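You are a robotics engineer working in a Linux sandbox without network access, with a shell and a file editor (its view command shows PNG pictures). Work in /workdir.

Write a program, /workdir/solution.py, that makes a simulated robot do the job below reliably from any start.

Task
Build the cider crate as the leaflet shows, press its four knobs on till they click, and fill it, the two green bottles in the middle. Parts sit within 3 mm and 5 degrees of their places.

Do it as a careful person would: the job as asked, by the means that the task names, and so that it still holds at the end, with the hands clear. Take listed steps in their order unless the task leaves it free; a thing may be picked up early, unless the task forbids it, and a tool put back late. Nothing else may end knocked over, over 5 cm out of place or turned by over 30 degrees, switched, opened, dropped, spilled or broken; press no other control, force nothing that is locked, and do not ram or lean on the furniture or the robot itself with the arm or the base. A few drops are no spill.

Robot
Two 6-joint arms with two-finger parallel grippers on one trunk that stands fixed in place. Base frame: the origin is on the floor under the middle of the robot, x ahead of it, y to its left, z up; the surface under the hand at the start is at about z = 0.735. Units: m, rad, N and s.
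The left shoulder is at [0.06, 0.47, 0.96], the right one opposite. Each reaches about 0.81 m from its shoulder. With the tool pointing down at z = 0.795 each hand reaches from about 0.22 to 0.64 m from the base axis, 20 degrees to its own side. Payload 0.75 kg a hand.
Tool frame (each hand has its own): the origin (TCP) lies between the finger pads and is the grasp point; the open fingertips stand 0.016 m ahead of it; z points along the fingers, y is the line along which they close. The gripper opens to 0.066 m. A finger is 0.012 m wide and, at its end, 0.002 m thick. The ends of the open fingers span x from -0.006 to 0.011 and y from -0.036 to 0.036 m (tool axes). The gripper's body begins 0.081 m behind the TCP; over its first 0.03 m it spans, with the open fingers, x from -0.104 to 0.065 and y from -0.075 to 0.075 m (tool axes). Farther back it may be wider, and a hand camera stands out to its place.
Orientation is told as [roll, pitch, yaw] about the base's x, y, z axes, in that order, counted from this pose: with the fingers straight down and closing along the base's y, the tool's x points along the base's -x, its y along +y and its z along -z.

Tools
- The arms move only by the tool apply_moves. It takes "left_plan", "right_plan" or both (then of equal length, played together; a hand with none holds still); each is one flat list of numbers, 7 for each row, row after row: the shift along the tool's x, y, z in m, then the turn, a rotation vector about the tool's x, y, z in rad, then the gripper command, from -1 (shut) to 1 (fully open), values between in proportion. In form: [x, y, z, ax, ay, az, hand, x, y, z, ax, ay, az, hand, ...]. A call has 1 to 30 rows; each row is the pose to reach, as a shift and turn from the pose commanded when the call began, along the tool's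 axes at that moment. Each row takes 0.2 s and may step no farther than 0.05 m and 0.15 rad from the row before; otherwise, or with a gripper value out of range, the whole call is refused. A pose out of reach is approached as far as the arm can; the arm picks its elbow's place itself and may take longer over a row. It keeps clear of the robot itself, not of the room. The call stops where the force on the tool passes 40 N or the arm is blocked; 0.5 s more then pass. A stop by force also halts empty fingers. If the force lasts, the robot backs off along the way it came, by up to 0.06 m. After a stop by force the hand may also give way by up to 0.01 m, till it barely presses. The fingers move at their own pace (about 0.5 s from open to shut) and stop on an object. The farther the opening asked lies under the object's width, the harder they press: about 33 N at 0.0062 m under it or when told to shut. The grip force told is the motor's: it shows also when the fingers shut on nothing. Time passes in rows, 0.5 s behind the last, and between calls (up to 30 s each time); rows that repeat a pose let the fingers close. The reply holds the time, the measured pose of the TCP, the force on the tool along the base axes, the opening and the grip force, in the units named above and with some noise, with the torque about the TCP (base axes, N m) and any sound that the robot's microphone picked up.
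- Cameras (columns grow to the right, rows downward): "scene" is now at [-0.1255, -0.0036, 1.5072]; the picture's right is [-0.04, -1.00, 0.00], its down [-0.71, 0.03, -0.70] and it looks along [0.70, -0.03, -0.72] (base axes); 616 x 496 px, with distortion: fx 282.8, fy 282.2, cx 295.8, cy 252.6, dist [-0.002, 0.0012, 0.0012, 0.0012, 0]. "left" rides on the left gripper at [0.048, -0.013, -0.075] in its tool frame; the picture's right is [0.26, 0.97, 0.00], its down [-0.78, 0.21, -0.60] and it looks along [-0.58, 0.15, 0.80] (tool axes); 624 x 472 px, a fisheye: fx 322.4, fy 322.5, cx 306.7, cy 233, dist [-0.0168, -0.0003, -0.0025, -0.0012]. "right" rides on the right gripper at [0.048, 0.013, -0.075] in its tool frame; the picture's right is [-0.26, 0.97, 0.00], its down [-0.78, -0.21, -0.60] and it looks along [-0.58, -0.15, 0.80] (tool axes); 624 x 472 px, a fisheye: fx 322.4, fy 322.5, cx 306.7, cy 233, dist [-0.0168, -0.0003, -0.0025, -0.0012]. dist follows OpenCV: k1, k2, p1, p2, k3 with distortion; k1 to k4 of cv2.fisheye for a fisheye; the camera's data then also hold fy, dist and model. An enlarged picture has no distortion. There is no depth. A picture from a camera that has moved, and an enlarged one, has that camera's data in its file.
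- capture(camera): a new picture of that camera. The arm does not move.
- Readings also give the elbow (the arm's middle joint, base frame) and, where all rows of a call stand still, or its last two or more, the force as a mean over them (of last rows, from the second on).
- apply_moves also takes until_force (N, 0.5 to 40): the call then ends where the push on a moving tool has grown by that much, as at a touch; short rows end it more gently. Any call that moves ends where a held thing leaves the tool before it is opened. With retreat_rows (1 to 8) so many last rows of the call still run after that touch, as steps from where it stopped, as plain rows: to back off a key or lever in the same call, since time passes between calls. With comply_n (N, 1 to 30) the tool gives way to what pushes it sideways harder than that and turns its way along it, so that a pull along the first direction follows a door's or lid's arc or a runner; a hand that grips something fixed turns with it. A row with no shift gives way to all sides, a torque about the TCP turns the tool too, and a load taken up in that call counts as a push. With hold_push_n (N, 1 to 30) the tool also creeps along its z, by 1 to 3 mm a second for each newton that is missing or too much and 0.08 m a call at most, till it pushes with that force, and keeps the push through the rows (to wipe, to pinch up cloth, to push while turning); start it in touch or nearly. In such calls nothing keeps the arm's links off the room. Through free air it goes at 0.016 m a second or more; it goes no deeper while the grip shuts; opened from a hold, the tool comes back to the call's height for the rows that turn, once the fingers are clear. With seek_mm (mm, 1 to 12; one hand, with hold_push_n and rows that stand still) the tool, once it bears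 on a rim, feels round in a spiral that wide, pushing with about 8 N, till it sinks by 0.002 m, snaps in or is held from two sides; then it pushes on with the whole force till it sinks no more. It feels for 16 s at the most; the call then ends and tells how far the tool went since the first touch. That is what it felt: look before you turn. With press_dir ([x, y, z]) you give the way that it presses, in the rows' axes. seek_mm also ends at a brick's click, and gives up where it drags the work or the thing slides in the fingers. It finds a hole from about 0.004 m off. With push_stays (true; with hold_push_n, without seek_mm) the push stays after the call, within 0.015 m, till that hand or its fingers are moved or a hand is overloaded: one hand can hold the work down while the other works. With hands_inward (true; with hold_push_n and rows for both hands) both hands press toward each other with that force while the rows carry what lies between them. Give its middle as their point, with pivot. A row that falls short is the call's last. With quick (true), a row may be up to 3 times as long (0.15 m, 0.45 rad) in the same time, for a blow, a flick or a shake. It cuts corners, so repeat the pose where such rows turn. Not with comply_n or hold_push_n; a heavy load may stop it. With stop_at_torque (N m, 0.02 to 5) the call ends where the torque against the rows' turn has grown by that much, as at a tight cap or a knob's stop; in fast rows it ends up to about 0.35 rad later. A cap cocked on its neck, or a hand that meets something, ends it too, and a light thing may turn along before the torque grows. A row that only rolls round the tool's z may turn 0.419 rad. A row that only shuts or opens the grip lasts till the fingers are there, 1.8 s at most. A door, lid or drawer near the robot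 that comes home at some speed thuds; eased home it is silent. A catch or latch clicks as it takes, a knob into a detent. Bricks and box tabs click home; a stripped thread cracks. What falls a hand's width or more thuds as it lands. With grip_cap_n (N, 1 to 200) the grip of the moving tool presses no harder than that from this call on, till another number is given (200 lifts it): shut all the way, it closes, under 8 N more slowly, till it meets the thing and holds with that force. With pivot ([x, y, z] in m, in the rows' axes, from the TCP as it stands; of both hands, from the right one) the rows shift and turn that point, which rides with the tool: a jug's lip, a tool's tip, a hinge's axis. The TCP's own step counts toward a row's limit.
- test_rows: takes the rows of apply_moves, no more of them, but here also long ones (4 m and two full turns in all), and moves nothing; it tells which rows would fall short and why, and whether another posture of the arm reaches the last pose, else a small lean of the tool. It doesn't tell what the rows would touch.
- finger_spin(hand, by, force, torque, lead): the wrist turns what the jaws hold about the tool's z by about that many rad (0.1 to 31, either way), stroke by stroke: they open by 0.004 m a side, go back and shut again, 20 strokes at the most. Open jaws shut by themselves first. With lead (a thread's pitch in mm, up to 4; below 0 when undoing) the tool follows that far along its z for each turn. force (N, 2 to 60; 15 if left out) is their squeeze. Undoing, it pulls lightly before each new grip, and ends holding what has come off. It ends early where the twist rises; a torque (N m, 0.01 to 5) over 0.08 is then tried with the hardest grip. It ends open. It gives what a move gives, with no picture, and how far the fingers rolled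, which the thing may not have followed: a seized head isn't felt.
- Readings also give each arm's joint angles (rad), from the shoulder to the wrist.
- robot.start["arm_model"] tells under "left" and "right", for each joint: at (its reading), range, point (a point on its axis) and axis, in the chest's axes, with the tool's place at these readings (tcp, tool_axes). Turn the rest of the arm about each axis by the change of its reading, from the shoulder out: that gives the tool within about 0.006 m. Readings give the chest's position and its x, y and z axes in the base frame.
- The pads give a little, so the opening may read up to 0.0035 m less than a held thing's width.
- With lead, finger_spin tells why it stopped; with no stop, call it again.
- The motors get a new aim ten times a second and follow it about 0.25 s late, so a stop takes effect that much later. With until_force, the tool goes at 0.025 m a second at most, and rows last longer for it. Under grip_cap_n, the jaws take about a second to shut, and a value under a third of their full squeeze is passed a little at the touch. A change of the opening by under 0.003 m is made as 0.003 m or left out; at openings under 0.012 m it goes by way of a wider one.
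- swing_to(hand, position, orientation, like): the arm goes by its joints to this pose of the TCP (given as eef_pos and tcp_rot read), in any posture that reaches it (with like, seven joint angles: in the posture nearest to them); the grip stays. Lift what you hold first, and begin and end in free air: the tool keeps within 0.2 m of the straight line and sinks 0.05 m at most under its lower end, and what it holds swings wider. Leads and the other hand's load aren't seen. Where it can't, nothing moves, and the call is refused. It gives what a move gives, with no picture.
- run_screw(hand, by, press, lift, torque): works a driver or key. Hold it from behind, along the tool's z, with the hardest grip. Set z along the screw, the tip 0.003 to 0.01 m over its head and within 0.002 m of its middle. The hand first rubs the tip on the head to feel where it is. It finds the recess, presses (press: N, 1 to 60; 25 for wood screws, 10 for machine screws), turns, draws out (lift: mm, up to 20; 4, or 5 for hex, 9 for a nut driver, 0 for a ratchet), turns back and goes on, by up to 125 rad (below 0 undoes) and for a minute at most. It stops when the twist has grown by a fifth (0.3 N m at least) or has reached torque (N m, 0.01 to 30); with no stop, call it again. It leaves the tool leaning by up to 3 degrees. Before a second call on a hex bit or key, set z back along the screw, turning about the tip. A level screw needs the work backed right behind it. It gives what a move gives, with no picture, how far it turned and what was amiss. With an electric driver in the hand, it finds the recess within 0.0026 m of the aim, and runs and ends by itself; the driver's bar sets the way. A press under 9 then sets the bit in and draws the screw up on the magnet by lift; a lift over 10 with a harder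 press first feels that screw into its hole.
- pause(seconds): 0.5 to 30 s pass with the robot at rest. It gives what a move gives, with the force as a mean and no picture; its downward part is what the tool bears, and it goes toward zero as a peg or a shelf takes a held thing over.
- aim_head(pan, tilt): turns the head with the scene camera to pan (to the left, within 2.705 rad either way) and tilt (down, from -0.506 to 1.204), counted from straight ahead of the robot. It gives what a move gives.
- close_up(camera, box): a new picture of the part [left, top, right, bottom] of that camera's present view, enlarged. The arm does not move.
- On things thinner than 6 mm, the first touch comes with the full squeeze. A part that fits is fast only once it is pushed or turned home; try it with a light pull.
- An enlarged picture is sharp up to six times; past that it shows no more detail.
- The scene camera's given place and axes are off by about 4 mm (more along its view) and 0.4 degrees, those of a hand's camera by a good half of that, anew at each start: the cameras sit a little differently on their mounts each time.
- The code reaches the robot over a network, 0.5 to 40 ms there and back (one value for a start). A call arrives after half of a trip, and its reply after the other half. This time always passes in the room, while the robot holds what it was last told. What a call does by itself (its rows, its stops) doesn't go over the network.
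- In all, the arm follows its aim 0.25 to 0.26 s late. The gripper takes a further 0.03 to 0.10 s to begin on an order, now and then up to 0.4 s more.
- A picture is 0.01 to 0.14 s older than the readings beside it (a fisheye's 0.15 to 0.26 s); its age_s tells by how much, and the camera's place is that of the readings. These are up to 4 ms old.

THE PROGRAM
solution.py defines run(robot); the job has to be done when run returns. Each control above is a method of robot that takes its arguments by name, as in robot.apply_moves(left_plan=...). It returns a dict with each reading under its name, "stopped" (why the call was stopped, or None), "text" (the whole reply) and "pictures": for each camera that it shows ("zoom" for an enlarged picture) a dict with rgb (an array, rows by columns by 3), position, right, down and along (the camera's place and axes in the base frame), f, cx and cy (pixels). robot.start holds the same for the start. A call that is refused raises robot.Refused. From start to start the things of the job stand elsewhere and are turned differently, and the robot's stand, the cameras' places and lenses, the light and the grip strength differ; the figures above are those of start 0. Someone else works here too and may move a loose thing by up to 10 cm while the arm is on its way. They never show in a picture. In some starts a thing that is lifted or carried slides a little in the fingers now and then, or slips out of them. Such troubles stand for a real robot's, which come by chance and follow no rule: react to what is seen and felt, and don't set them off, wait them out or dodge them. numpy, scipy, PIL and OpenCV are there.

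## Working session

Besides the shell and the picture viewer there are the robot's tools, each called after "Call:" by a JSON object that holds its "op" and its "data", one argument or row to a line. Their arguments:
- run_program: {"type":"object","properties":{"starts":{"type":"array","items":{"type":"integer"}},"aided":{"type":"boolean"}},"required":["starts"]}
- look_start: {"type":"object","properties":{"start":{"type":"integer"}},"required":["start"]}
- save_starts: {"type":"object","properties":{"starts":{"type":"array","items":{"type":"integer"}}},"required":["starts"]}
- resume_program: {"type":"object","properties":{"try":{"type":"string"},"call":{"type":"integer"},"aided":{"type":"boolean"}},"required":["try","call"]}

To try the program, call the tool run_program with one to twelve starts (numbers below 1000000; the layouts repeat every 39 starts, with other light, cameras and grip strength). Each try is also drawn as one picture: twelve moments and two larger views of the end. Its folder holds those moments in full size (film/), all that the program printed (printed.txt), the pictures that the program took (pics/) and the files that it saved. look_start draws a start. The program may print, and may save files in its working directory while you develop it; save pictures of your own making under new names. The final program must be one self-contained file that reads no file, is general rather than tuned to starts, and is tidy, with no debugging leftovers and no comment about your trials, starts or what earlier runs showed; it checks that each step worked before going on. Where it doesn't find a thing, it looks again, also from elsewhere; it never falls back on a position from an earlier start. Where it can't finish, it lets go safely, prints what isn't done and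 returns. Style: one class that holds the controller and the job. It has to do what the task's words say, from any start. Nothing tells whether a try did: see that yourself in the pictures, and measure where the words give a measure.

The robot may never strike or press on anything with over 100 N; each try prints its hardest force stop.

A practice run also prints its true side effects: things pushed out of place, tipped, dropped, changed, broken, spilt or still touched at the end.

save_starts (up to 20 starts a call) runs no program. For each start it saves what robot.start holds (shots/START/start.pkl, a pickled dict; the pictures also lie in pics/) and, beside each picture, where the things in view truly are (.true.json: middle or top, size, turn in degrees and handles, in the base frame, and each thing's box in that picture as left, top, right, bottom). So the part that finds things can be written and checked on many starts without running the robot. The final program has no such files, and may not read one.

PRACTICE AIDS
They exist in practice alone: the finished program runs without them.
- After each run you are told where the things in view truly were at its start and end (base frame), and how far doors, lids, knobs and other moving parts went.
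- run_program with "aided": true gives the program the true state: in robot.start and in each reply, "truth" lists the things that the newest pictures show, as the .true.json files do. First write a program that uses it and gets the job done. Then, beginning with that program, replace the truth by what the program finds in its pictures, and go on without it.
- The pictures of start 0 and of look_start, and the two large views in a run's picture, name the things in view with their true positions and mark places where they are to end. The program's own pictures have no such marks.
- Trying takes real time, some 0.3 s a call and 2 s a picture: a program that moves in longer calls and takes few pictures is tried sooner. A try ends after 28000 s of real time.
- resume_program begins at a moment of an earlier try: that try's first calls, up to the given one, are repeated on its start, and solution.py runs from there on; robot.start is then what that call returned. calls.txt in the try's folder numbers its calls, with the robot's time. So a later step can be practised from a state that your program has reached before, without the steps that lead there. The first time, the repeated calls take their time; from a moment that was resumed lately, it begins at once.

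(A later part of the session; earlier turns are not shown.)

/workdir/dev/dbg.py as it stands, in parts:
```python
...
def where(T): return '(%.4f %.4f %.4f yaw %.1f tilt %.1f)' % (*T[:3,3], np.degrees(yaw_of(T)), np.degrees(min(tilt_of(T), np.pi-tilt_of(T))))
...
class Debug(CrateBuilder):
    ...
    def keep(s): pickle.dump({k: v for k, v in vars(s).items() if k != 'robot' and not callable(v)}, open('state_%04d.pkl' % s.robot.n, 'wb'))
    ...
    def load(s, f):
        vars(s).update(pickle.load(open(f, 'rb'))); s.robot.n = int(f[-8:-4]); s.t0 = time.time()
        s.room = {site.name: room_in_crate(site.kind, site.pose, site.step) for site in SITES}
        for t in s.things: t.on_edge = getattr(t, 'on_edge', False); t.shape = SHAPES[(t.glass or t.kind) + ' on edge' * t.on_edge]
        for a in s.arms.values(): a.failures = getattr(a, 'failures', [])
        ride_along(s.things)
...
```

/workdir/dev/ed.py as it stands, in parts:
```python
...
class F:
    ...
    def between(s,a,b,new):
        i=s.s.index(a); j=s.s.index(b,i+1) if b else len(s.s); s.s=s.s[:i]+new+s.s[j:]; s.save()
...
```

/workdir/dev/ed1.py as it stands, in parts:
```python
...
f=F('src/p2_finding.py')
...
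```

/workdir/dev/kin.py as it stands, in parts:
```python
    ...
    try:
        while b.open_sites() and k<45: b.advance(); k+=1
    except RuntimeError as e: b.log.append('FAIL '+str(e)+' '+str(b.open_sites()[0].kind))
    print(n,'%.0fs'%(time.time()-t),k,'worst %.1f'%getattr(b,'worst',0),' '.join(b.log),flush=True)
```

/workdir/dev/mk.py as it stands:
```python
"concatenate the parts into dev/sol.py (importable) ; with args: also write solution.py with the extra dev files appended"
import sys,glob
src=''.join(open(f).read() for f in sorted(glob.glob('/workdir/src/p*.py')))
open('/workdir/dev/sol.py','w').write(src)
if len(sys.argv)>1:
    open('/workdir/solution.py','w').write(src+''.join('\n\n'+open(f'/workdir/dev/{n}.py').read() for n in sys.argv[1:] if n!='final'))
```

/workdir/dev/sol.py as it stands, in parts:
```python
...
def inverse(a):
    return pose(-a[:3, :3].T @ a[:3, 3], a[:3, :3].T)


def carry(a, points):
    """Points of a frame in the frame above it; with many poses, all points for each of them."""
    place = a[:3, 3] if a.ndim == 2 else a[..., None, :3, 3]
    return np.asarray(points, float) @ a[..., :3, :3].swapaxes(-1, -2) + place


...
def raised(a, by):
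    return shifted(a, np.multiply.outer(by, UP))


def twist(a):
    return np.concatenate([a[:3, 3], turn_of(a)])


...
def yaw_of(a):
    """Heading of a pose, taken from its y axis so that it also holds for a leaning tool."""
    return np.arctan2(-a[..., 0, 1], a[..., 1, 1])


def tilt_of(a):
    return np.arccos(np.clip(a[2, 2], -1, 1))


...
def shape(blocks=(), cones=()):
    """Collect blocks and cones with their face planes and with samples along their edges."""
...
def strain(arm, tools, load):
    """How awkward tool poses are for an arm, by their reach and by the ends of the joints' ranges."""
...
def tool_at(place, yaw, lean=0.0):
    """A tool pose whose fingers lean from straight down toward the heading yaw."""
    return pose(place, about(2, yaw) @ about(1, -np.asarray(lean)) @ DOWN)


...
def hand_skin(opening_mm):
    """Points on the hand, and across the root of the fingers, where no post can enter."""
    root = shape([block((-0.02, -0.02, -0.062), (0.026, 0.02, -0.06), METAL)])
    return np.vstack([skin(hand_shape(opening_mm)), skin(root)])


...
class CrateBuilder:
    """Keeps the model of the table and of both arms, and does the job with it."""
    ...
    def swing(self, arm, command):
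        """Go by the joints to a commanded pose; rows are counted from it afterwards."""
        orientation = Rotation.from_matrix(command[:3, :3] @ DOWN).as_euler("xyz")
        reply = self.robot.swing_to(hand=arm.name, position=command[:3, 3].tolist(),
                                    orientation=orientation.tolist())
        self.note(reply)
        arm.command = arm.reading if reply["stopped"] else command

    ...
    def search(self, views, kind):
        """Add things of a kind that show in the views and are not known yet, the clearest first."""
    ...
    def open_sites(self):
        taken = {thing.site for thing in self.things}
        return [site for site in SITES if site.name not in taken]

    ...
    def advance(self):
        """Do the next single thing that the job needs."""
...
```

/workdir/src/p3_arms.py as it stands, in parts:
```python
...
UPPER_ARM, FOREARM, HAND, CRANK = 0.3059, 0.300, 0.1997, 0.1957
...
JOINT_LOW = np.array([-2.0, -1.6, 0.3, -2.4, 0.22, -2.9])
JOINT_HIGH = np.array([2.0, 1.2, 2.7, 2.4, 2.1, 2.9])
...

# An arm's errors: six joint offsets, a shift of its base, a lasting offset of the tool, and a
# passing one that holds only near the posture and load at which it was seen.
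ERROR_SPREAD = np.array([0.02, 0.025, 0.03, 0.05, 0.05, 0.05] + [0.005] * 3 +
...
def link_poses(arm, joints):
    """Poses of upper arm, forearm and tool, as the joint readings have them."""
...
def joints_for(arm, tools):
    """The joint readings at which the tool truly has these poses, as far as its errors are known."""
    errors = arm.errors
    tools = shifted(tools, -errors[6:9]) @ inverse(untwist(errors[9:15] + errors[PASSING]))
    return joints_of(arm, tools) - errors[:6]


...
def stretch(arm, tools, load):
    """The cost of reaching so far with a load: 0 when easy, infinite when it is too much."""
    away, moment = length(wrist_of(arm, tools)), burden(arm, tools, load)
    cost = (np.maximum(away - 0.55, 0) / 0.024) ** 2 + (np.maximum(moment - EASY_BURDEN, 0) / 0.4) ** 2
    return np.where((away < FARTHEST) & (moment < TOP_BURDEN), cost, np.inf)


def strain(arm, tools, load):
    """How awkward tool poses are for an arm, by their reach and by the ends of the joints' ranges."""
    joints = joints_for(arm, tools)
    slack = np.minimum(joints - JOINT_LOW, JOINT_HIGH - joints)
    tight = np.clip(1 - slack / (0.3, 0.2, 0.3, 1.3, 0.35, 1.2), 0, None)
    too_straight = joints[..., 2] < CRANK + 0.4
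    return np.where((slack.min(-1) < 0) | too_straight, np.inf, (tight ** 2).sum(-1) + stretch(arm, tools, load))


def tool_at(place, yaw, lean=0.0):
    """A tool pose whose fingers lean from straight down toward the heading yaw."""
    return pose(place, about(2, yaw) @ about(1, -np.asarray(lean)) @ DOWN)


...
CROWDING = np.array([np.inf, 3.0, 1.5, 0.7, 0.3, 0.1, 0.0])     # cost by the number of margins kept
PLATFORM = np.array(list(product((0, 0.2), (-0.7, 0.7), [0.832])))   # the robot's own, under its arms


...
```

View /workdir/runs/030_start34/film.png

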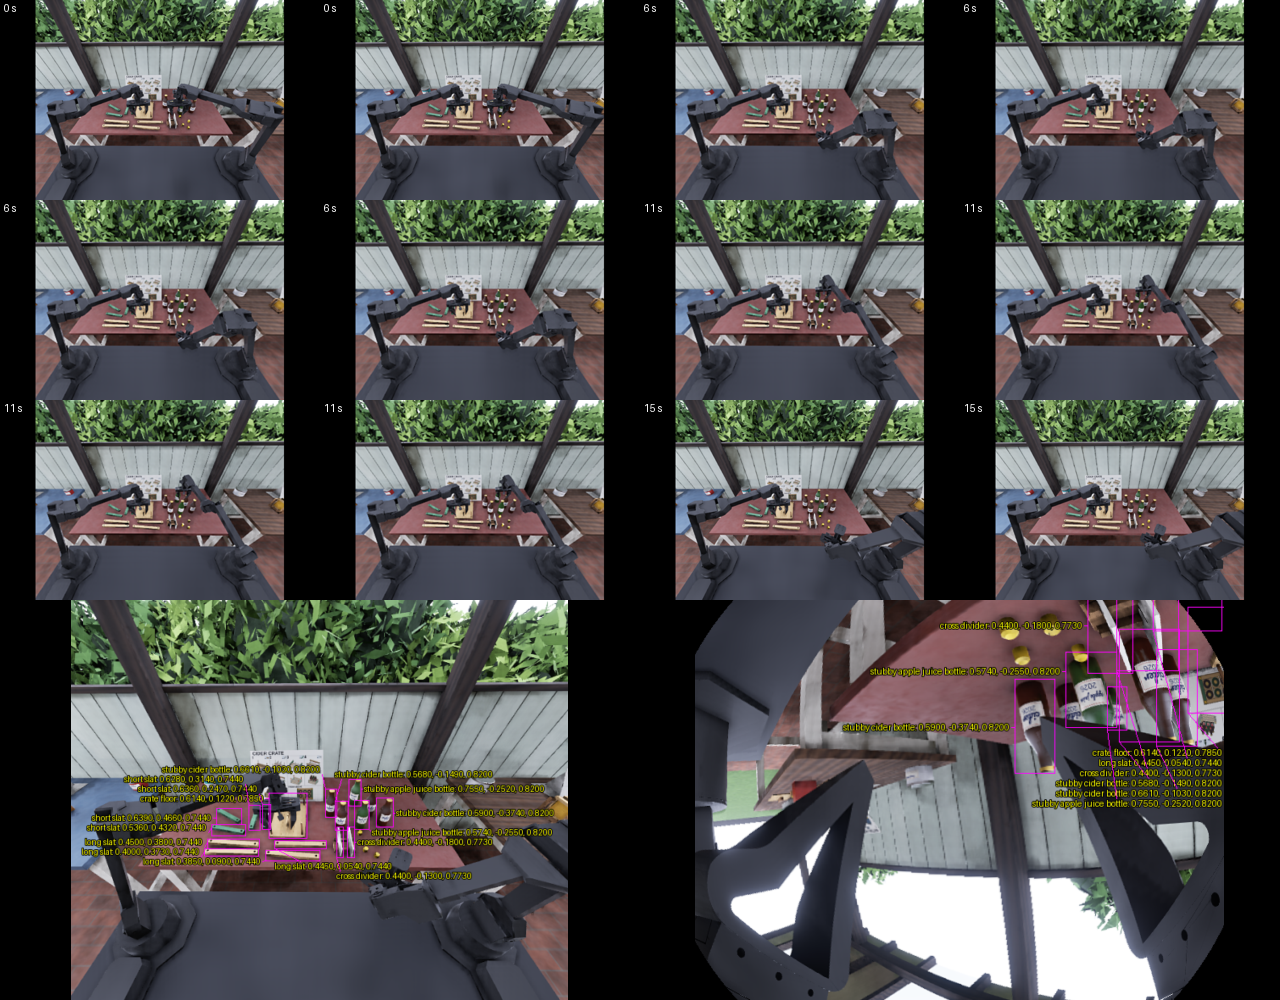

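```bash
cd /workdir; cat > dev/x9.py <<'E'
import pickle
def run(robot):
    b=CrateBuilder(robot); a=b.arms['right']; out=[]
    b.swing(a, tool_at((0.3,-0.245,0.95),0,0)); g=np.random.default_rng(0)
    for k in range(260):
        x,y=g.uniform(.21,.31),g.uniform(-.5,-.0); yaw=g.uniform(-1.7,1.9); lean=g.uniform(0,.9)*(k%3>0)
        P=[tool_at((x,y,z),yaw,lean) for z in np.arange(.86,.743,-.004)]
        if not np.isfinite(strain(a,np.array(P),0)).all(): continue
        rows=[(*twist(inverse(a.command)@p),0) for p in P]
        try: r=robot.test_rows(right_plan=np.ravel(rows).tolist())
        except Exception as e: print(e); continue
        out.append((P,r['text']))
        if len(out)<8: print('%.3f %.3f %.2f %.2f'%(x,y,yaw,lean),r['text'][:420],[k for k in r])
    pickle.dump(out,open('keep.pkl','wb'))
E
python dev/mk.py x9
```

```text
(no output)
```

Call:
{"op": "run_program", "data": {
  "starts": [34]
}}

```text
start 34: the program ran to its end; ended at 6 s after 190 calls; force stops 0; side effects: none; picture: runs/031_start34/film.png
truly, at the start (base frame, m): crate floor middle [0.614, 0.122, 0.785], turned -1.0 degrees; short slat middle [0.636, 0.247, 0.744], turned 0.0 degrees; long slat middle [0.4, 0.373, 0.744], turned -91.0 degrees; short slat middle [0.628, 0.314, 0.744], turned -1.0 degrees; long slat middle [0.45, 0.38, 0.744], turned -95.0 degrees; short slat middle [0.639, 0.466, 0.744], turned 58.0 degrees; long slat middle [0.385, 0.09, 0.744], turned -95.0 degrees; short slat middle [0.536, 0.432, 0.744], turned -102.0 degrees; long slat middle [0.445, 0.054, 0.744], turned -92.0 degrees; cross divider middle [0.44, -0.13, 0.773], turned 0.0 degrees; cross divider middle [0.44, -0.18, 0.773], turned 0.0 degrees; stubby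 cider bottle middle [0.568, -0.149, 0.82], turned -106.0 degrees; stubby apple juice bottle middle [0.574, -0.255, 0.82], turned -90.0 degrees; stubby cider bottle middle [0.59, -0.374, 0.82], turned -87.0 degrees; stubby cider bottle middle [0.661, -0.103, 0.82], turned -110.0 degrees; stubby apple juice bottle middle [0.755, -0.252, 0.82], turned -125.0 degrees
truly, at the end (base frame, m): crate floor middle [0.614, 0.122, 0.785], turned -1.0 degrees; short slat middle [0.636, 0.247, 0.744], turned 0.0 degrees; long slat middle [0.4, 0.373, 0.744], turned -91.0 degrees; short slat middle [0.628, 0.314, 0.744], turned -1.0 degrees; long slat middle [0.45, 0.38, 0.744], turned -95.0 degrees; short slat middle [0.639, 0.466, 0.744], turned 58.0 degrees; long slat middle [0.385, 0.09, 0.744], turned -95.0 degrees; short slat middle [0.536, 0.432, 0.744], turned -102.0 degrees; long slat middle [0.445, 0.054, 0.744], turned -92.0 degrees; cross divider middle [0.44, -0.13, 0.773], turned 0.0 degrees; cross divider middle [0.44, -0.18, 0.773], turned 0.0 degrees; stubby cider bottle middle [0.568, -0.149, 0.82], turned -106.0 degrees; stubby apple juice bottle middle [0.574, -0.255, 0.82], turned -90.0 degrees; stubby cider bottle middle [0.59, -0.374, 0.82], turned -87.0 degrees; stubby cider bottle middle [0.661, -0.103, 0.82], turned -110.0 degrees; stubby apple juice bottle middle [0.755, -0.252, 0.82], turned -125.0 degrees
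0.274 -0.365 -1.55 0.00 every row is in reach ['stopped', 'text', 'every row is in reach', 'pictures']
0.291 -0.044 0.48 0.66 every row is in reach ['stopped', 'text', 'every row is in reach', 'pictures']
0.264 -0.032 1.24 0.00 every row is in reach ['stopped', 'text', 'every row is in reach', 'pictures']
0.296 -0.483 0.93 0.00 every row is in reach ['stopped', 'text', 'every row is in reach', 'pictures']
0.296 -0.229 -0.62 0.38 every row is in reach ['stopped', 'text', 'every row is in reach', 'pictures']
0.272 -0.308 1.89 0.00 every row is in reach ['stopped', 'text', 'every row is in reach', 'pictures']
0.224 -0.139 0.19 0.28 right hand would fall short: row 17, 18, 19, 20, 21, 22, 23, 24, 25, 26, 27, 28, 29, 30 (row 17: the arm would meet the robot's body; short by 0.006 m and 0.0 rad; no clear posture reaches the last pose from here; it does with the tool turned by [-0.105, 0.506, 0.0] rad about the base axes) ['stopped', 'text', 'right hand would fall short', 'pictures']
```

```bash
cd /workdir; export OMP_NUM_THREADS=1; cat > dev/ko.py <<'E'
import sys,pickle,re; sys.path[:0]=['/workdir/dev']
from kin import *
np.set_printoptions(precision=3,suppress=True,linewidth=200)
D=[]
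for P,t in pickle.load(open('/workdir/runs/031_start34/keep.pkl','rb')):
    m=re.search(r"row (\d+): (.*?); short by ([\d.]+) m",t)
    if m and 'body' not in m[2]: print(m[2]); continue
    T=raised(P[int(m[1])-1],float(m[3])) if m else P[-1]; D.append((T,bool(m),int(m[1]) if m else 99))
if __name__=='__main__':
  print(len(D),sum(s for _,s,_ in D))
  for T,s,r in sorted(D,key=lambda d:d[0][0,3]):
    if s and T[0,3]>.235 and r>1: print('%.3f %.3f %.3f yaw %4.0f lean %2.0f'%(*T[:3,3],np.degrees(yaw_of(T)),180-np.degrees(tilt_of(T))),end=' | ')
  print('\nfree')
  for T,s,r in sorted(D,key=lambda d:d[0][0,3]):
    if not s and T[0,3]<.26: print('%.3f %.3f yaw %4.0f lean %2.0f'%(*T[:2,3],np.degrees(yaw_of(T)),180-np.degrees(tilt_of(T))),end=' | ')
E
python dev/ko.py
```

```text
189 66
0.237 -0.312 0.783 yaw   97 lean 18 | 0.237 -0.217 0.798 yaw   36 lean 10 | 0.239 -0.093 0.826 yaw  -79 lean 47 | 0.239 -0.290 0.775 yaw  101 lean 24 | 0.240 -0.213 0.794 yaw  -68 lean  1 | 0.240 -0.164 0.830 yaw  -56 lean 49 | 0.242 -0.312 0.754 yaw    5 lean  0 | 0.242 -0.005 0.823 yaw  -43 lean 43 | 0.244 -0.285 0.764 yaw  102 lean  0 | 0.246 -0.132 0.773 yaw   25 lean 11 | 0.246 -0.335 0.765 yaw   97 lean 10 | 0.247 -0.477 0.762 yaw  101 lean 27 | 0.249 -0.093 0.817 yaw  -40 lean 36 | 0.249 -0.055 0.813 yaw  -51 lean 32 | 0.249 -0.004 0.763 yaw   93 lean  0 | 0.250 -0.401 0.763 yaw  -79 lean  0 | 0.251 -0.045 0.763 yaw  -89 lean  0 | 0.252 -0.085 0.760 yaw  -95 lean 19 | 0.252 -0.304 0.765 yaw  -69 lean  6 | 0.253 -0.244 0.818 yaw  -57 lean 40 | 0.253 -0.119 0.778 yaw   29 lean 17 | 0.256 -0.357 0.807 yaw  -50 lean 36 | 0.258 -0.286 0.803 yaw  -10 lean 30 | 0.260 -0.128 0.773 yaw  -61 lean 20 | 0.261 -0.105 0.778 yaw  -78 lean 30 | 0.262 -0.216 0.805 yaw   10 lean 32 | 0.266 -0.211 0.775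 yaw  -57 lean 27 | 0.267 -0.007 0.823 yaw   -9 lean 43 | 0.267 -0.050 0.755 yaw   -5 lean 21 | 0.267 -0.087 0.821 yaw   12 lean 42 | 0.267 -0.173 0.761 yaw  -60 lean 24 | 0.268 -0.288 0.793 yaw  -45 lean 42 | 
free
0.239 -0.105 yaw  -41 lean  0 | 0.241 -0.384 yaw   37 lean  0 | 0.245 -0.272 yaw   26 lean  1 | 0.246 -0.212 yaw   11 lean  0 | 0.246 -0.291 yaw   14 lean  0 | 0.247 -0.079 yaw    7 lean  0 | 0.251 -0.065 yaw   -7 lean  0 | 0.251 -0.133 yaw   49 lean  0 | 0.253 -0.351 yaw  104 lean 19 | 0.254 -0.113 yaw    6 lean  0 | 0.254 -0.023 yaw    6 lean  0 | 0.255 -0.102 yaw  -50 lean  3 | 0.255 -0.074 yaw   37 lean 14 | 0.257 -0.337 yaw   54 lean  0 | 0.258 -0.225 yaw  -37 lean  0 | 0.259 -0.055 yaw   95 lean  0 | 0.260 -0.078 yaw  -97 lean 34 | 0.260 -0.401 yaw   94 lean 10 | 
```

```bash
cd /workdir; export OMP_NUM_THREADS=1; cat > dev/ko2.py <<'E'
from ko import *
from scipy.optimize import least_squares
T=np.array([d[0] for d in D if d[2]>1]); S=np.array([d[1] for d in D if d[2]>1])
def clear(P,x0,z0):
    a,b=P[...,0]-x0,P[...,2]-z0
    return np.where((a>0)&(b>0),np.hypot(a,b),np.maximum(a,b))
def res(c): return np.where(S,c,np.minimum(c,0))
for o in (0,33,66):
    P=carry(T,hand_skin(o)); r=least_squares(lambda v:res(clear(P,v[0],v[1]).min(-1)-v[2]),[.17,.8,.01]); print(o,r.x,np.sqrt((r.fun[S]**2).mean()),abs(r.fun).max())
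# spheres along the tool's axis
def sph(v): 
    pts=np.array([(0,0,v[2]),(0,0,v[4]),(0,0,v[6])]); return (clear(carry(T,pts),v[0],v[1])-[v[3],v[5],v[7]]).min(-1)
r=least_squares(lambda v:res(sph(v)),[.17,.8,-.1,.08,-.05,.05,-.2,.06]); print(r.x,np.sqrt((r.fun[S]**2).mean()),abs(r.fun).max())
def box(v):
    pts=[(x,y,z) for x in (v[2],v[3]) for y in (-v[4],v[4]) for z in (v[5],v[6])]; return clear(carry(T,pts),v[0],v[1]).min(-1)
r=least_squares(lambda v:res(box(v)),[.18,.81,-.06,.06,.07,-.06,-.12]); print(r.x,np.sqrt((r.fun[S]**2).mean()),abs(r.fun).max())
P=carry(T,hand_skin(33)); c=clear(P,.17,.8); k=c.argmin(-1)
for t,s,cc,kk in zip(T,S,c.min(-1),k):
    if s and t[0,3]>.225: print('%.3f %.3f y%4.0f l%2.0f: %.0f'%(t[0,3],t[2,3],np.degrees(yaw_of(t)),180-np.degrees(tilt_of(t)),1e3*cc),(1e3*hand_skin(33)[kk]).round().astype(int),end=' | ')
E
cd dev; python ko2.py
```

```text
0 [ 0.215  0.847 -0.022] 0.010848936934214426 0.026963781985958404
33 [ 0.229  0.875 -0.045] 0.007296607898916603 0.018302886218459838
66 [ 15.778  16.433 -15.602] 0.004683559278352683 0.010220709008454065
[ 0.191  0.822  0.005  0.032  0.721 -0.251 -0.069  0.056] 0.0051812331424662406 0.019737810834503898
[ 0.244  0.894 -0.022 -0.022  0.    -0.057 -0.118] 0.009248653694427539 0.020654678271964877
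0.249 0.813 y -51 l32: 34 [ 66 -30 -66] | 0.250 0.763 y -79 l 0: 26 [ 24 -52 -46] | 0.240 0.830 y -56 l49: 24 [ 66 -30 -66] | 0.244 0.764 y 102 l 0: 22 [-17  52 -46] | 0.251 0.763 y -89 l 0: 29 [ 24 -52 -46] | 0.252 0.760 y -95 l19: 30 [ 30 -75 -81] | 0.266 0.775 y -57 l27: 23 [ 66 -30 -66] | 0.260 0.773 y -61 l20: 26 [ 66 -30 -66] | 0.261 0.778 y -78 l30: 31 [ 25 -54 -55] | 0.230 0.836 y   3 l51: 26 [ 66 -30 -66] | 0.228 0.820 y  68 l 0: 37 [10 20 10] | 0.258 0.803 y -10 l30: 27 [ 66 -30 -66] | 0.267 0.821 y  12 l42: 26 [ 66  30 -66] | 0.246 0.765 y  97 l10: 27 [-17  52 -46] | 0.249 0.763 y  93 l 0: 28 [-17  52 -46] | 0.233 0.789 y  35 l 0: 34 [ 21  38 -35] | 0.230 0.814 y -78 l 0: 38 [ 12 -22   3] | 0.242 0.823 y -43 l43: 27 [ 66 -30 -66] | 0.227 0.819 y 100 l 0: 38 [-4 21  5] | 0.256 0.807 y -50 l36: 22 [ 66 -30 -66] | 0.267 0.823 y  -9 l43: 25 [ 66 -30 -66] | 0.240 0.794 y -68 l 1: 39 [ 22 -41 -38] | 0.253 0.778 y  29 l17: 22 [ 66  30 -66] | 0.253 0.818 y -57 l40: 27 [ 66 -30 -66] | 0.267 0.755 y  -5 l21: 6 [ 66 -30 -76] | 0.232 0.817 y -51 l15: 39 [ 14 -24  -5] | 0.242 0.754 y   5 l 0: 20 [ 66  30 -66] | 0.239 0.775 y 101 l24: 27 [ 10  52 -46] | 0.227 0.824 y  79 l 7: 38 [10 20 10] | 0.237 0.798 y  36 l10: 37 [ 21  38 -35] | 0.239 0.826 y -79 l47: 31 [ 66 -30 -66] | 0.246 0.773 y  25 l11: 26 [ 66  20 -66] | 0.237 0.783 y  97 l18: 27 [ 24  52 -46] | 0.267 0.761 y -60 l24: 23 [ 30 -75 -81] | 0.268 0.793 y -45 l42: 7 [ 66 -30 -76] | 0.231 0.776 y   5 l10: 30 [ 66 -30 -66] | 0.249 0.817 y -40 l36: 31 [ 66 -30 -66] | 0.226 0.810 y  43 l 0: 33 [14 24 -5] | 0.247 0.762 y 101 l27: 26 [ 30  75 -81] | 0.252 0.765 y -69 l 6: 24 [ 24 -52 -46] | 0.262 0.805 y  10 l32: 27 [ 66  20 -66] | 
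```

```bash
cd /workdir; export OMP_NUM_THREADS=1; sed -i 's/b.swing(a, tool_at((0.3,-0.245,0.95),0,0));/b.swing(a, tool_at((0.3,-0.245,0.95),0,0)); b.set_grip(a,.03); b.set_grip(a,.03);/; s/if len(out)<8: .*/pass/; s/inverse(a.command)@p),0)/inverse(a.command)@p),-.09)/; s/g.uniform(.21,.31)/g.uniform(.225,.29)/; s/range(260)/range(400)/' dev/x9.py; python dev/mk.py x9
```

```text
(no output)
```

Call:
{"op": "run_program", "data": {
  "starts": [34]
}}

```text
start 34: the program ran to its end; ended at 9 s after 294 calls; force stops 0; side effects: none; picture: runs/032_start34/film.png
truly, at the start (base frame, m): crate floor middle [0.614, 0.122, 0.785], turned -1.0 degrees; short slat middle [0.636, 0.247, 0.744], turned 0.0 degrees; long slat middle [0.4, 0.373, 0.744], turned -91.0 degrees; short slat middle [0.628, 0.314, 0.744], turned -1.0 degrees; long slat middle [0.45, 0.38, 0.744], turned -95.0 degrees; short slat middle [0.639, 0.466, 0.744], turned 58.0 degrees; long slat middle [0.385, 0.09, 0.744], turned -95.0 degrees; short slat middle [0.536, 0.432, 0.744], turned -102.0 degrees; long slat middle [0.445, 0.054, 0.744], turned -92.0 degrees; cross divider middle [0.44, -0.13, 0.773], turned 0.0 degrees; cross divider middle [0.44, -0.18, 0.773], turned 0.0 degrees; stubby cider bottle middle [0.568, -0.149, 0.82], turned -106.0 degrees; stubby apple juice bottle middle [0.574, -0.255, 0.82], turned -90.0 degrees; stubby cider bottle middle [0.59, -0.374, 0.82], turned -87.0 degrees; stubby cider bottle middle [0.661, -0.103, 0.82], turned -110.0 degrees; stubby apple juice bottle middle [0.755, -0.252, 0.82], turned -125.0 degrees
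truly, at the end (base frame, m): crate floor middle [0.614, 0.122, 0.785], turned -1.0 degrees; short slat middle [0.636, 0.247, 0.744], turned 0.0 degrees; long slat middle [0.4, 0.373, 0.744], turned -91.0 degrees; short slat middle [0.628, 0.314, 0.744], turned -1.0 degrees; long slat middle [0.45, 0.38, 0.744], turned -95.0 degrees; short slat middle [0.639, 0.466, 0.744], turned 58.0 degrees; long slat middle [0.385, 0.09, 0.744], turned -95.0 degrees; short slat middle [0.536, 0.432, 0.744], turned -102.0 degrees; long slat middle [0.445, 0.054, 0.744], turned -92.0 degrees; cross divider middle [0.44, -0.13, 0.773], turned 0.0 degrees; cross divider middle [0.44, -0.18, 0.773], turned 0.0 degrees; stubby cider bottle middle [0.568, -0.149, 0.82], turned -106.0 degrees; stubby apple juice bottle middle [0.574, -0.255, 0.82], turned -90.0 degrees; stubby cider bottle middle [0.59, -0.374, 0.82], turned -87.0 degrees; stubby cider bottle middle [0.661, -0.103, 0.82], turned -110.0 degrees; stubby apple juice bottle middle [0.755, -0.252, 0.82], turned -125.0 degrees
```

```bash
cd /workdir/dev; export OMP_NUM_THREADS=1; cat > ko2.py <<'E'
import sys,pickle,re; sys.path[:0]=['/workdir/dev']
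from kin import *
from scipy.optimize import least_squares
np.set_printoptions(precision=3,suppress=True,linewidth=200)
def data(run):
    D=[]
    for P,t in pickle.load(open(f'/workdir/runs/{run}_start34/keep.pkl','rb')):
        m=re.search(r"row (\d+): (.*?); short by ([\d.]+) m",t)
        if m and ('body' not in m[2] or m[1]=='1'): continue
        D.append((raised(P[int(m[1])-1],float(m[3])) if m else P[-1],bool(m)))
    return np.array([d[0] for d in D]),np.array([d[1] for d in D])
def clear(P,x0,z0):
    a,b=P[...,0]-x0,P[...,2]-z0
    return np.where((a>0)&(b>0),np.hypot(a,b),np.maximum(a,b))
if __name__=='__main__':
  for run in ('031','032'):
    T,S=data(run); print(run,len(T),S.sum()); res=lambda c:np.where(S,c,np.minimum(c,0))
    for o in (0,30,66):
      for m in (0,.02):
        P=carry(T,hand_skin(o)); r=least_squares(lambda v:res(clear(P,v[0],v[1]).min(-1)-m),[.18,.81]); print('  ',o,m,r.x,'rms %.1f max %.1f'%(1e3*np.sqrt((r.fun[S]**2).mean()),1e3*abs(r.fun).max()))
    print(' '.join('%.3f/%.3f%s'%(t[0,3],t[2,3],'!'*int(s)) for t,s in sorted(zip(T,S),key=lambda d:d[0][0,3]) if abs(abs(yaw_of(t))-1.57)<.25 and tilt_of(t)>3.0 and t[0,3]<.27))
E
python ko2.py
```

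```text
031 189 66
   0 0 [0.198 0.823] rms 10.9 max 28.7
   0 0.02 [0.179 0.808] rms 13.5 max 29.6
   30 0 [0.189 0.826] rms 7.3 max 23.2
   30 0.02 [0.171 0.81 ] rms 9.4 max 24.8
   66 0 [0.177 0.832] rms 4.7 max 11.0
   66 0.02 [0.158 0.818] rms 6.6 max 12.0
0.218/0.838! 0.225/0.824! 0.227/0.819! 0.227/0.824! 0.230/0.814! 0.244/0.764! 0.249/0.763! 0.250/0.763! 0.251/0.763! 0.259/0.744 0.265/0.744 0.266/0.744 0.266/0.744 0.268/0.744
032 291 115
   0 0 [0.166 0.839] rms 7.3 max 23.7
   0 0.02 [0.15 0.82] rms 8.6 max 28.2
   30 0 [0.171 0.833] rms 6.5 max 16.9
   30 0.02 [0.153 0.816] rms 7.7 max 21.0
   66 0 [0.167 0.828] rms 5.6 max 13.7
   66 0.02 [0.148 0.812] rms 6.3 max 16.3
0.228/0.764! 0.228/0.764! 0.230/0.763! 0.232/0.766! 0.235/0.763! 0.236/0.764! 0.236/0.766! 0.238/0.764! 0.241/0.766! 0.244/0.763! 0.246/0.764! 0.247/0.763! 0.247/0.764! 0.251/0.763! 0.251/0.763! 0.251/0.762! 0.257/0.744 0.261/0.744 0.262/0.744 0.262/0.744 0.262/0.744 0.263/0.744 0.265/0.744 0.266/0.744 0.268/0.744 0.269/0.744
```

```bash
cd /workdir; export OMP_NUM_THREADS=1; cat > dev/ko3.py <<'E'
from ko2 import *
T,S=data('032'); res=lambda c:np.where(S,c,np.minimum(c,0))
B=np.array([(x,y*s,z) for x,y,z in ((-.024,.075,-.081),(.03,.075,-.081),(.066,.03,-.066),(-.106,.028,-.081),(.02,.05,-.046),(.008,.02,.016)) for s in (-1,1)])
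for name,pts in (('all',B),('8',B[:8])):
    P=carry(T,pts); f=lambda v:np.maximum(P[...,0]-v[0],P[...,2]-v[1]).min(-1)
    r=least_squares(lambda v:res(f(v)),[.18,.83]); print(name,r.x,'rms %.1f'%(1e3*np.sqrt((r.fun[S]**2).mean())))
    for v in ((.18,.835),(.182,.84),(.185,.835)):
        c=f(v); print('  ',v,'stops',np.percentile(1e3*c[S],[0,10,50,90,100]),'free',np.sort(1e3*c[~S])[:6])
E
cd dev; python ko3.py
```

```text
all [0.169 0.837] rms 6.5
   (0.18, 0.835) stops [-19.628 -10.456  -3.79    7.811  19.035] free [-19.726 -16.352 -11.084  -9.805  -7.836  -7.76 ]
   (0.182, 0.84) stops [-21.628 -13.822  -7.777   3.006  14.035] free [-21.726 -18.352 -13.084 -11.805  -9.836  -9.76 ]
   (0.185, 0.835) stops [-24.628 -12.515  -5.262   5.04   19.035] free [-24.726 -21.352 -16.084 -12.836 -10.894 -10.889]
8 [0.167 0.84 ] rms 7.1
   (0.18, 0.835) stops [-19.628 -10.456  -3.617   9.78   24.547] free [-19.726 -16.352 -11.084  -9.805  -7.836  -7.76 ]
   (0.182, 0.84) stops [-21.628 -13.822  -7.552   4.78   19.547] free [-21.726 -18.352 -13.084 -11.805  -9.836  -9.76 ]
   (0.185, 0.835) stops [-24.628 -12.515  -4.932   9.491  24.547] free [-24.726 -21.352 -16.084 -12.836 -10.894 -10.889]
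```

```bash
cd /workdir; export OMP_NUM_THREADS=1; python - <<'E'
import sys; sys.path.insert(0,'/workdir/dev'); from ed import *
f=F('src/p3_arms.py')
f.rep('''PLATFORM = np.array(list(product((0, 0.2), (-0.7, 0.7), [0.832])))   # the robot's own, under its arms
''','')
f.rep('''
# An arm's errors:''','''
# The robot's platform under its arms, the gap that the robot keeps to it, and the hand's corners.
PLATFORM, SHYNESS = np.array(list(product((0, 0.16), (-0.7, 0.7), [0.82]))), 0.02
KNUCKLES = np.array([(x, side * y, z) for side in (-1, 1) for x, y, z in (
    (-0.024, 0.075, -0.081), (0.030, 0.075, -0.081), (0.066, 0.030, -0.066), (-0.106, 0.028, -0.081))])

# An arm's errors:''')
f.between('def strain(','def tool_at','''def strain(arm, tools, load):
    """How awkward tool poses are for an arm: by reach, by the joints' ranges and by the platform."""
    joints = joints_for(arm, tools)
    slack = np.minimum(joints - JOINT_LOW, JOINT_HIGH - joints) / (0.3, 0.2, 0.3, 1.3, 0.35, 1.2)
    gap, near = np.ones(slack.shape[:-1]), tools[..., 0, 3] < 0.36
    corners = carry(link_poses(arm, joints[near])[2], KNUCKLES) - PLATFORM.max(0) - SHYNESS
    gap[near] = corners.max(-1).min(-1) / 0.015
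    slack = np.concatenate([slack, gap[..., None]], -1)
    cost = (np.clip(1 - slack, 0, None) ** 2).sum(-1) + stretch(arm, tools, load)
    return np.where((slack.min(-1) < 0) | (joints[..., 2] < CRANK + 0.4), np.inf, cost)


''')
f=F('dev/kin.py')
f.between("    try:\n        while b.open_sites() and k<45","    print(n,","""    fails=0
    while b.open_sites() and k<60 and fails<3:
        try: b.advance(); k+=1
        except RuntimeError as e: b.log.append('DEAD '+b.open_sites()[0].kind); b.station=None; fails+=1
    if b.open_sites(): b.log.append('FAIL %d'%len(b.open_sites()))
""")
f=F('dev/kall')
f.rep("re.findall(r'\\)=(\\d+)',l),","len(re.findall(r'\\)=(\\d+)',l)), [int(v) for v in re.findall(r'\\)=(\\d+)',l) if int(v)<200], 'CR'*l.count('CRATE'), 'DEAD'*l.count('DEAD'), 'DRAG'*l.count('DRAG'),")
E
python dev/mk.py; (python dev/kin.py 34 8 33 > v/k1.txt & python dev/kin.py 37 31 16 > v/k2.txt; wait); cat v/k1.txt v/k2.txt | sed -E 's/\{[^}]*=([0-9]+) [0-9]+s\}/\1/g; s/ +/ /g' | cut -c1-1000
```

```text
34 50s 0 worst 0.0 2000 2000 2000 2000 2000 2000 2004 2048 2031 2010 2004 2034 2034 2034 2037 2034 2016 2016 2009 2065 2036 2038 2037 2036 2036 2000 2000 2023 2023 2018 DEAD divider 2000 2000 2000 2000 2000 2000 2004 2048 2031 2010 2004 2034 2034 2034 2037 2034 2016 2016 2009 2065 2036 2038 2037 2036 2036 2000 2000 2023 2023 2018 DEAD divider 2000 2000 2000 2000 2000 2000 2004 2048 2031 2010 2004 2034 2034 2034 2037 2034 2016 2016 2009 2065 2036 2038 2037 2036 2036 2000 2000 2023 2023 2018 DEAD divider FAIL 20
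8 0s 60 worst 0.0 DRAGlong(0.246 0.076 -87) DRAGlong(0.220 0.130 -87) DRAGlong(0.195 0.184 -87) DRAGlong(0.169 0.239 -87) DRAGlong(0.144 0.293 -87) DRAGlong(0.118 0.347 -87) DRAGlong(0.092 0.401 -87) DRAGlong(0.067 0.456 -87) DRAGlong(0.041 0.510 -87) DRAGlong(0.067 0.456 -87) DRAGlong(0.041 0.510 -87) DRAGlong(0.067 0.456 -87) DRAGlong(0.041 0.510 -87) DRAGlong(0.067 0.456 -87) DRAGlong(0.041 0.510 -87) DRAGlong(0.067 0.456 -87) DRAGlong(0.041 0.510 -87) DRAGlong(0.067 0.456 -87) DRAGlong(0.041 0.510 -87) DRAGlong(0.067 0.456 -87) DRAGlong(0.041 0.510 -87) DRAGlong(0.067 0.456 -87) DRAGlong(0.041 0.510 -87) DRAGlong(0.067 0.456 -87) DRAGlong(0.041 0.510 -87) DRAGlong(0.067 0.456 -87) DRAGlong(0.041 0.510 -87) DRAGlong(0.067 0.456 -87) DRAGlong(0.041 0.510 -87) DRAGlong(0.067 0.456 -87) DRAGlong(0.041 0.510 -87) DRAGlong(0.067 0.456 -87) DRAGlong(0.041 0.510 -87) DRAGlong(0.067 0.456 -87) DRAGlong(0.041 0.510 -87) DRAGlong(0.067 0.456 -87) DRAGlong(0.041 0.510 -87) DRAGlong(0.067 0.456
33 23s 31 worst 7.8 52 53 2007 2013 LONG<0:3.4(0.356 0.110 -86)(0.390 0.625 30) LONG>20:3.7(0.283 0.090 -82)(0.565 -0.400 -120) BOTTLE>45:7.8(0.542 -0.048 -0)(0.440 -0.400 15) CRATE<35:1.5(0.549 0.145 89)(0.366 0.074 180) di>12:0.6 di>24:0.8 sh<0:1.2 sh<0:1.6 lo<0:0.1 lo<10:0.5 sh<0:0.5 sh<20:2.5 lo>10:0.4 lo<10:0.9 @KNOB>0:2.6 kn<0:0.6 kn>34:1.2 kn>24:0.9 kn>0:0.3 @BOTTLE>20:3.2 bo<10:0.0 @BOTTLE>20:3.2 bo<0:0.0 bo>45:2.0 bo>45:1.5 bo>38:0.7 bo>52:6.5~slide
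37 55s 30 worst 12.4 1819 1815 1819 1818 1728 1819 2000 1822 2003 2003 1836 2000 1822 1832 1735 1832 1823 1832 2000 1825 1818 1825 1725 2009 1735 2000 1825 1740 2003 2007 LONG>0:3.1(0.359 -0.032 -69)(0.440 -0.525 -120) LONG>20:3.4(0.456 -0.023 -91)(0.565 -0.575 -150) CRATE>42:12.4(0.600 -0.059 86)(0.456 -0.034 -30)!0.585~slide di>12:0.5 di>12:0.6 sh<10:0.9 DEAD short 1700 1319 1714 1718 1716 1321 1713 53 SHORT<0:4.1(0.514 0.159 -177)(0.490 0.300 -120) CRATE>24:5.7(0.456 -0.034 -30)(0.420 -0.016 75)~slide sh<10:1.2 lo>10:0.3 lo>10:1.1 sh<0:0.5 sh<40:3.5 lo<0:0.3 lo<40:4.2!0.583 kn>42:3.5 kn>34:1.5 kn>0:0.5 kn>12:0.5 @BOTTLE>20:3.6 bo<30:0.4 bo>45:1.9 bo>30:0.4 bo>45:2.0 bo>10:0.1 bo>52:6.3~slide
31 0s 60 worst 0.0 DRAGlong(0.251 0.272 -91) DRAGlong(0.209 0.315 -91) DRAGlong(0.168 0.359 -91) DRAGlong(0.126 0.402 -91) DRAGlong(0.084 0.445 -91) DRAGlong(0.042 0.488 -91) DRAGlong(0.084 0.445 -91) DRAGlong(0.042 0.488 -91) DRAGlong(0.084 0.445 -91) DRAGlong(0.042 0.488 -91) DRAGlong(0.084 0.445 -91) DRAGlong(0.042 0.488 -91) DRAGlong(0.084 0.445 -91) DRAGlong(0.042 0.488 -91) DRAGlong(0.084 0.445 -91) DRAGlong(0.042 0.488 -91) DRAGlong(0.084 0.445 -91) DRAGlong(0.042 0.488 -91) DRAGlong(0.084 0.445 -91) DRAGlong(0.042 0.488 -91) DRAGlong(0.084 0.445 -91) DRAGlong(0.042 0.488 -91) DRAGlong(0.084 0.445 -91) DRAGlong(0.042 0.488 -91) DRAGlong(0.084 0.445 -91) DRAGlong(0.042 0.488 -91) DRAGlong(0.084 0.445 -91) DRAGlong(0.042 0.488 -91) DRAGlong(0.084 0.445 -91) DRAGlong(0.042 0.488 -91) DRAGlong(0.084 0.445 -91) DRAGlong(0.042 0.488 -91) DRAGlong(0.084 0.445 -91) DRAGlong(0.042 0.488 -91) DRAGlong(0.084 0.445 -91) DRAGlong(0.042 0.488 -91) DRAGlong(0.084 0.445 -91) DRAGlong(0.042 0.48
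16 20s 30 worst 4.0 42 1126 2011 2056 LONG<0:3.5(0.402 0.088 -86)(0.390 0.625 30) LONG>20:3.7(0.277 0.093 -84)(0.440 -0.450 120) CRATE<35:2.2(0.545 0.096 -84)(0.366 0.074 -0) di>12:0.6 di>24:0.8 sh<0:1.2 sh<0:1.7 lo<0:0.1 lo>10:0.4 sh<0:0.5 sh<10:0.5 lo<0:0.0 lo<10:0.3 @KNOB>0:2.6 kn<0:0.6 kn>34:1.2 kn>34:1.0 kn>0:0.3 @BOTTLE>20:3.2 bo<10:0.0 @BOTTLE>20:3.2 bo<0:0.0 bo>45:2.0 bo>52:3.6 bo>38:0.7 bo>45:4.0~slide
```

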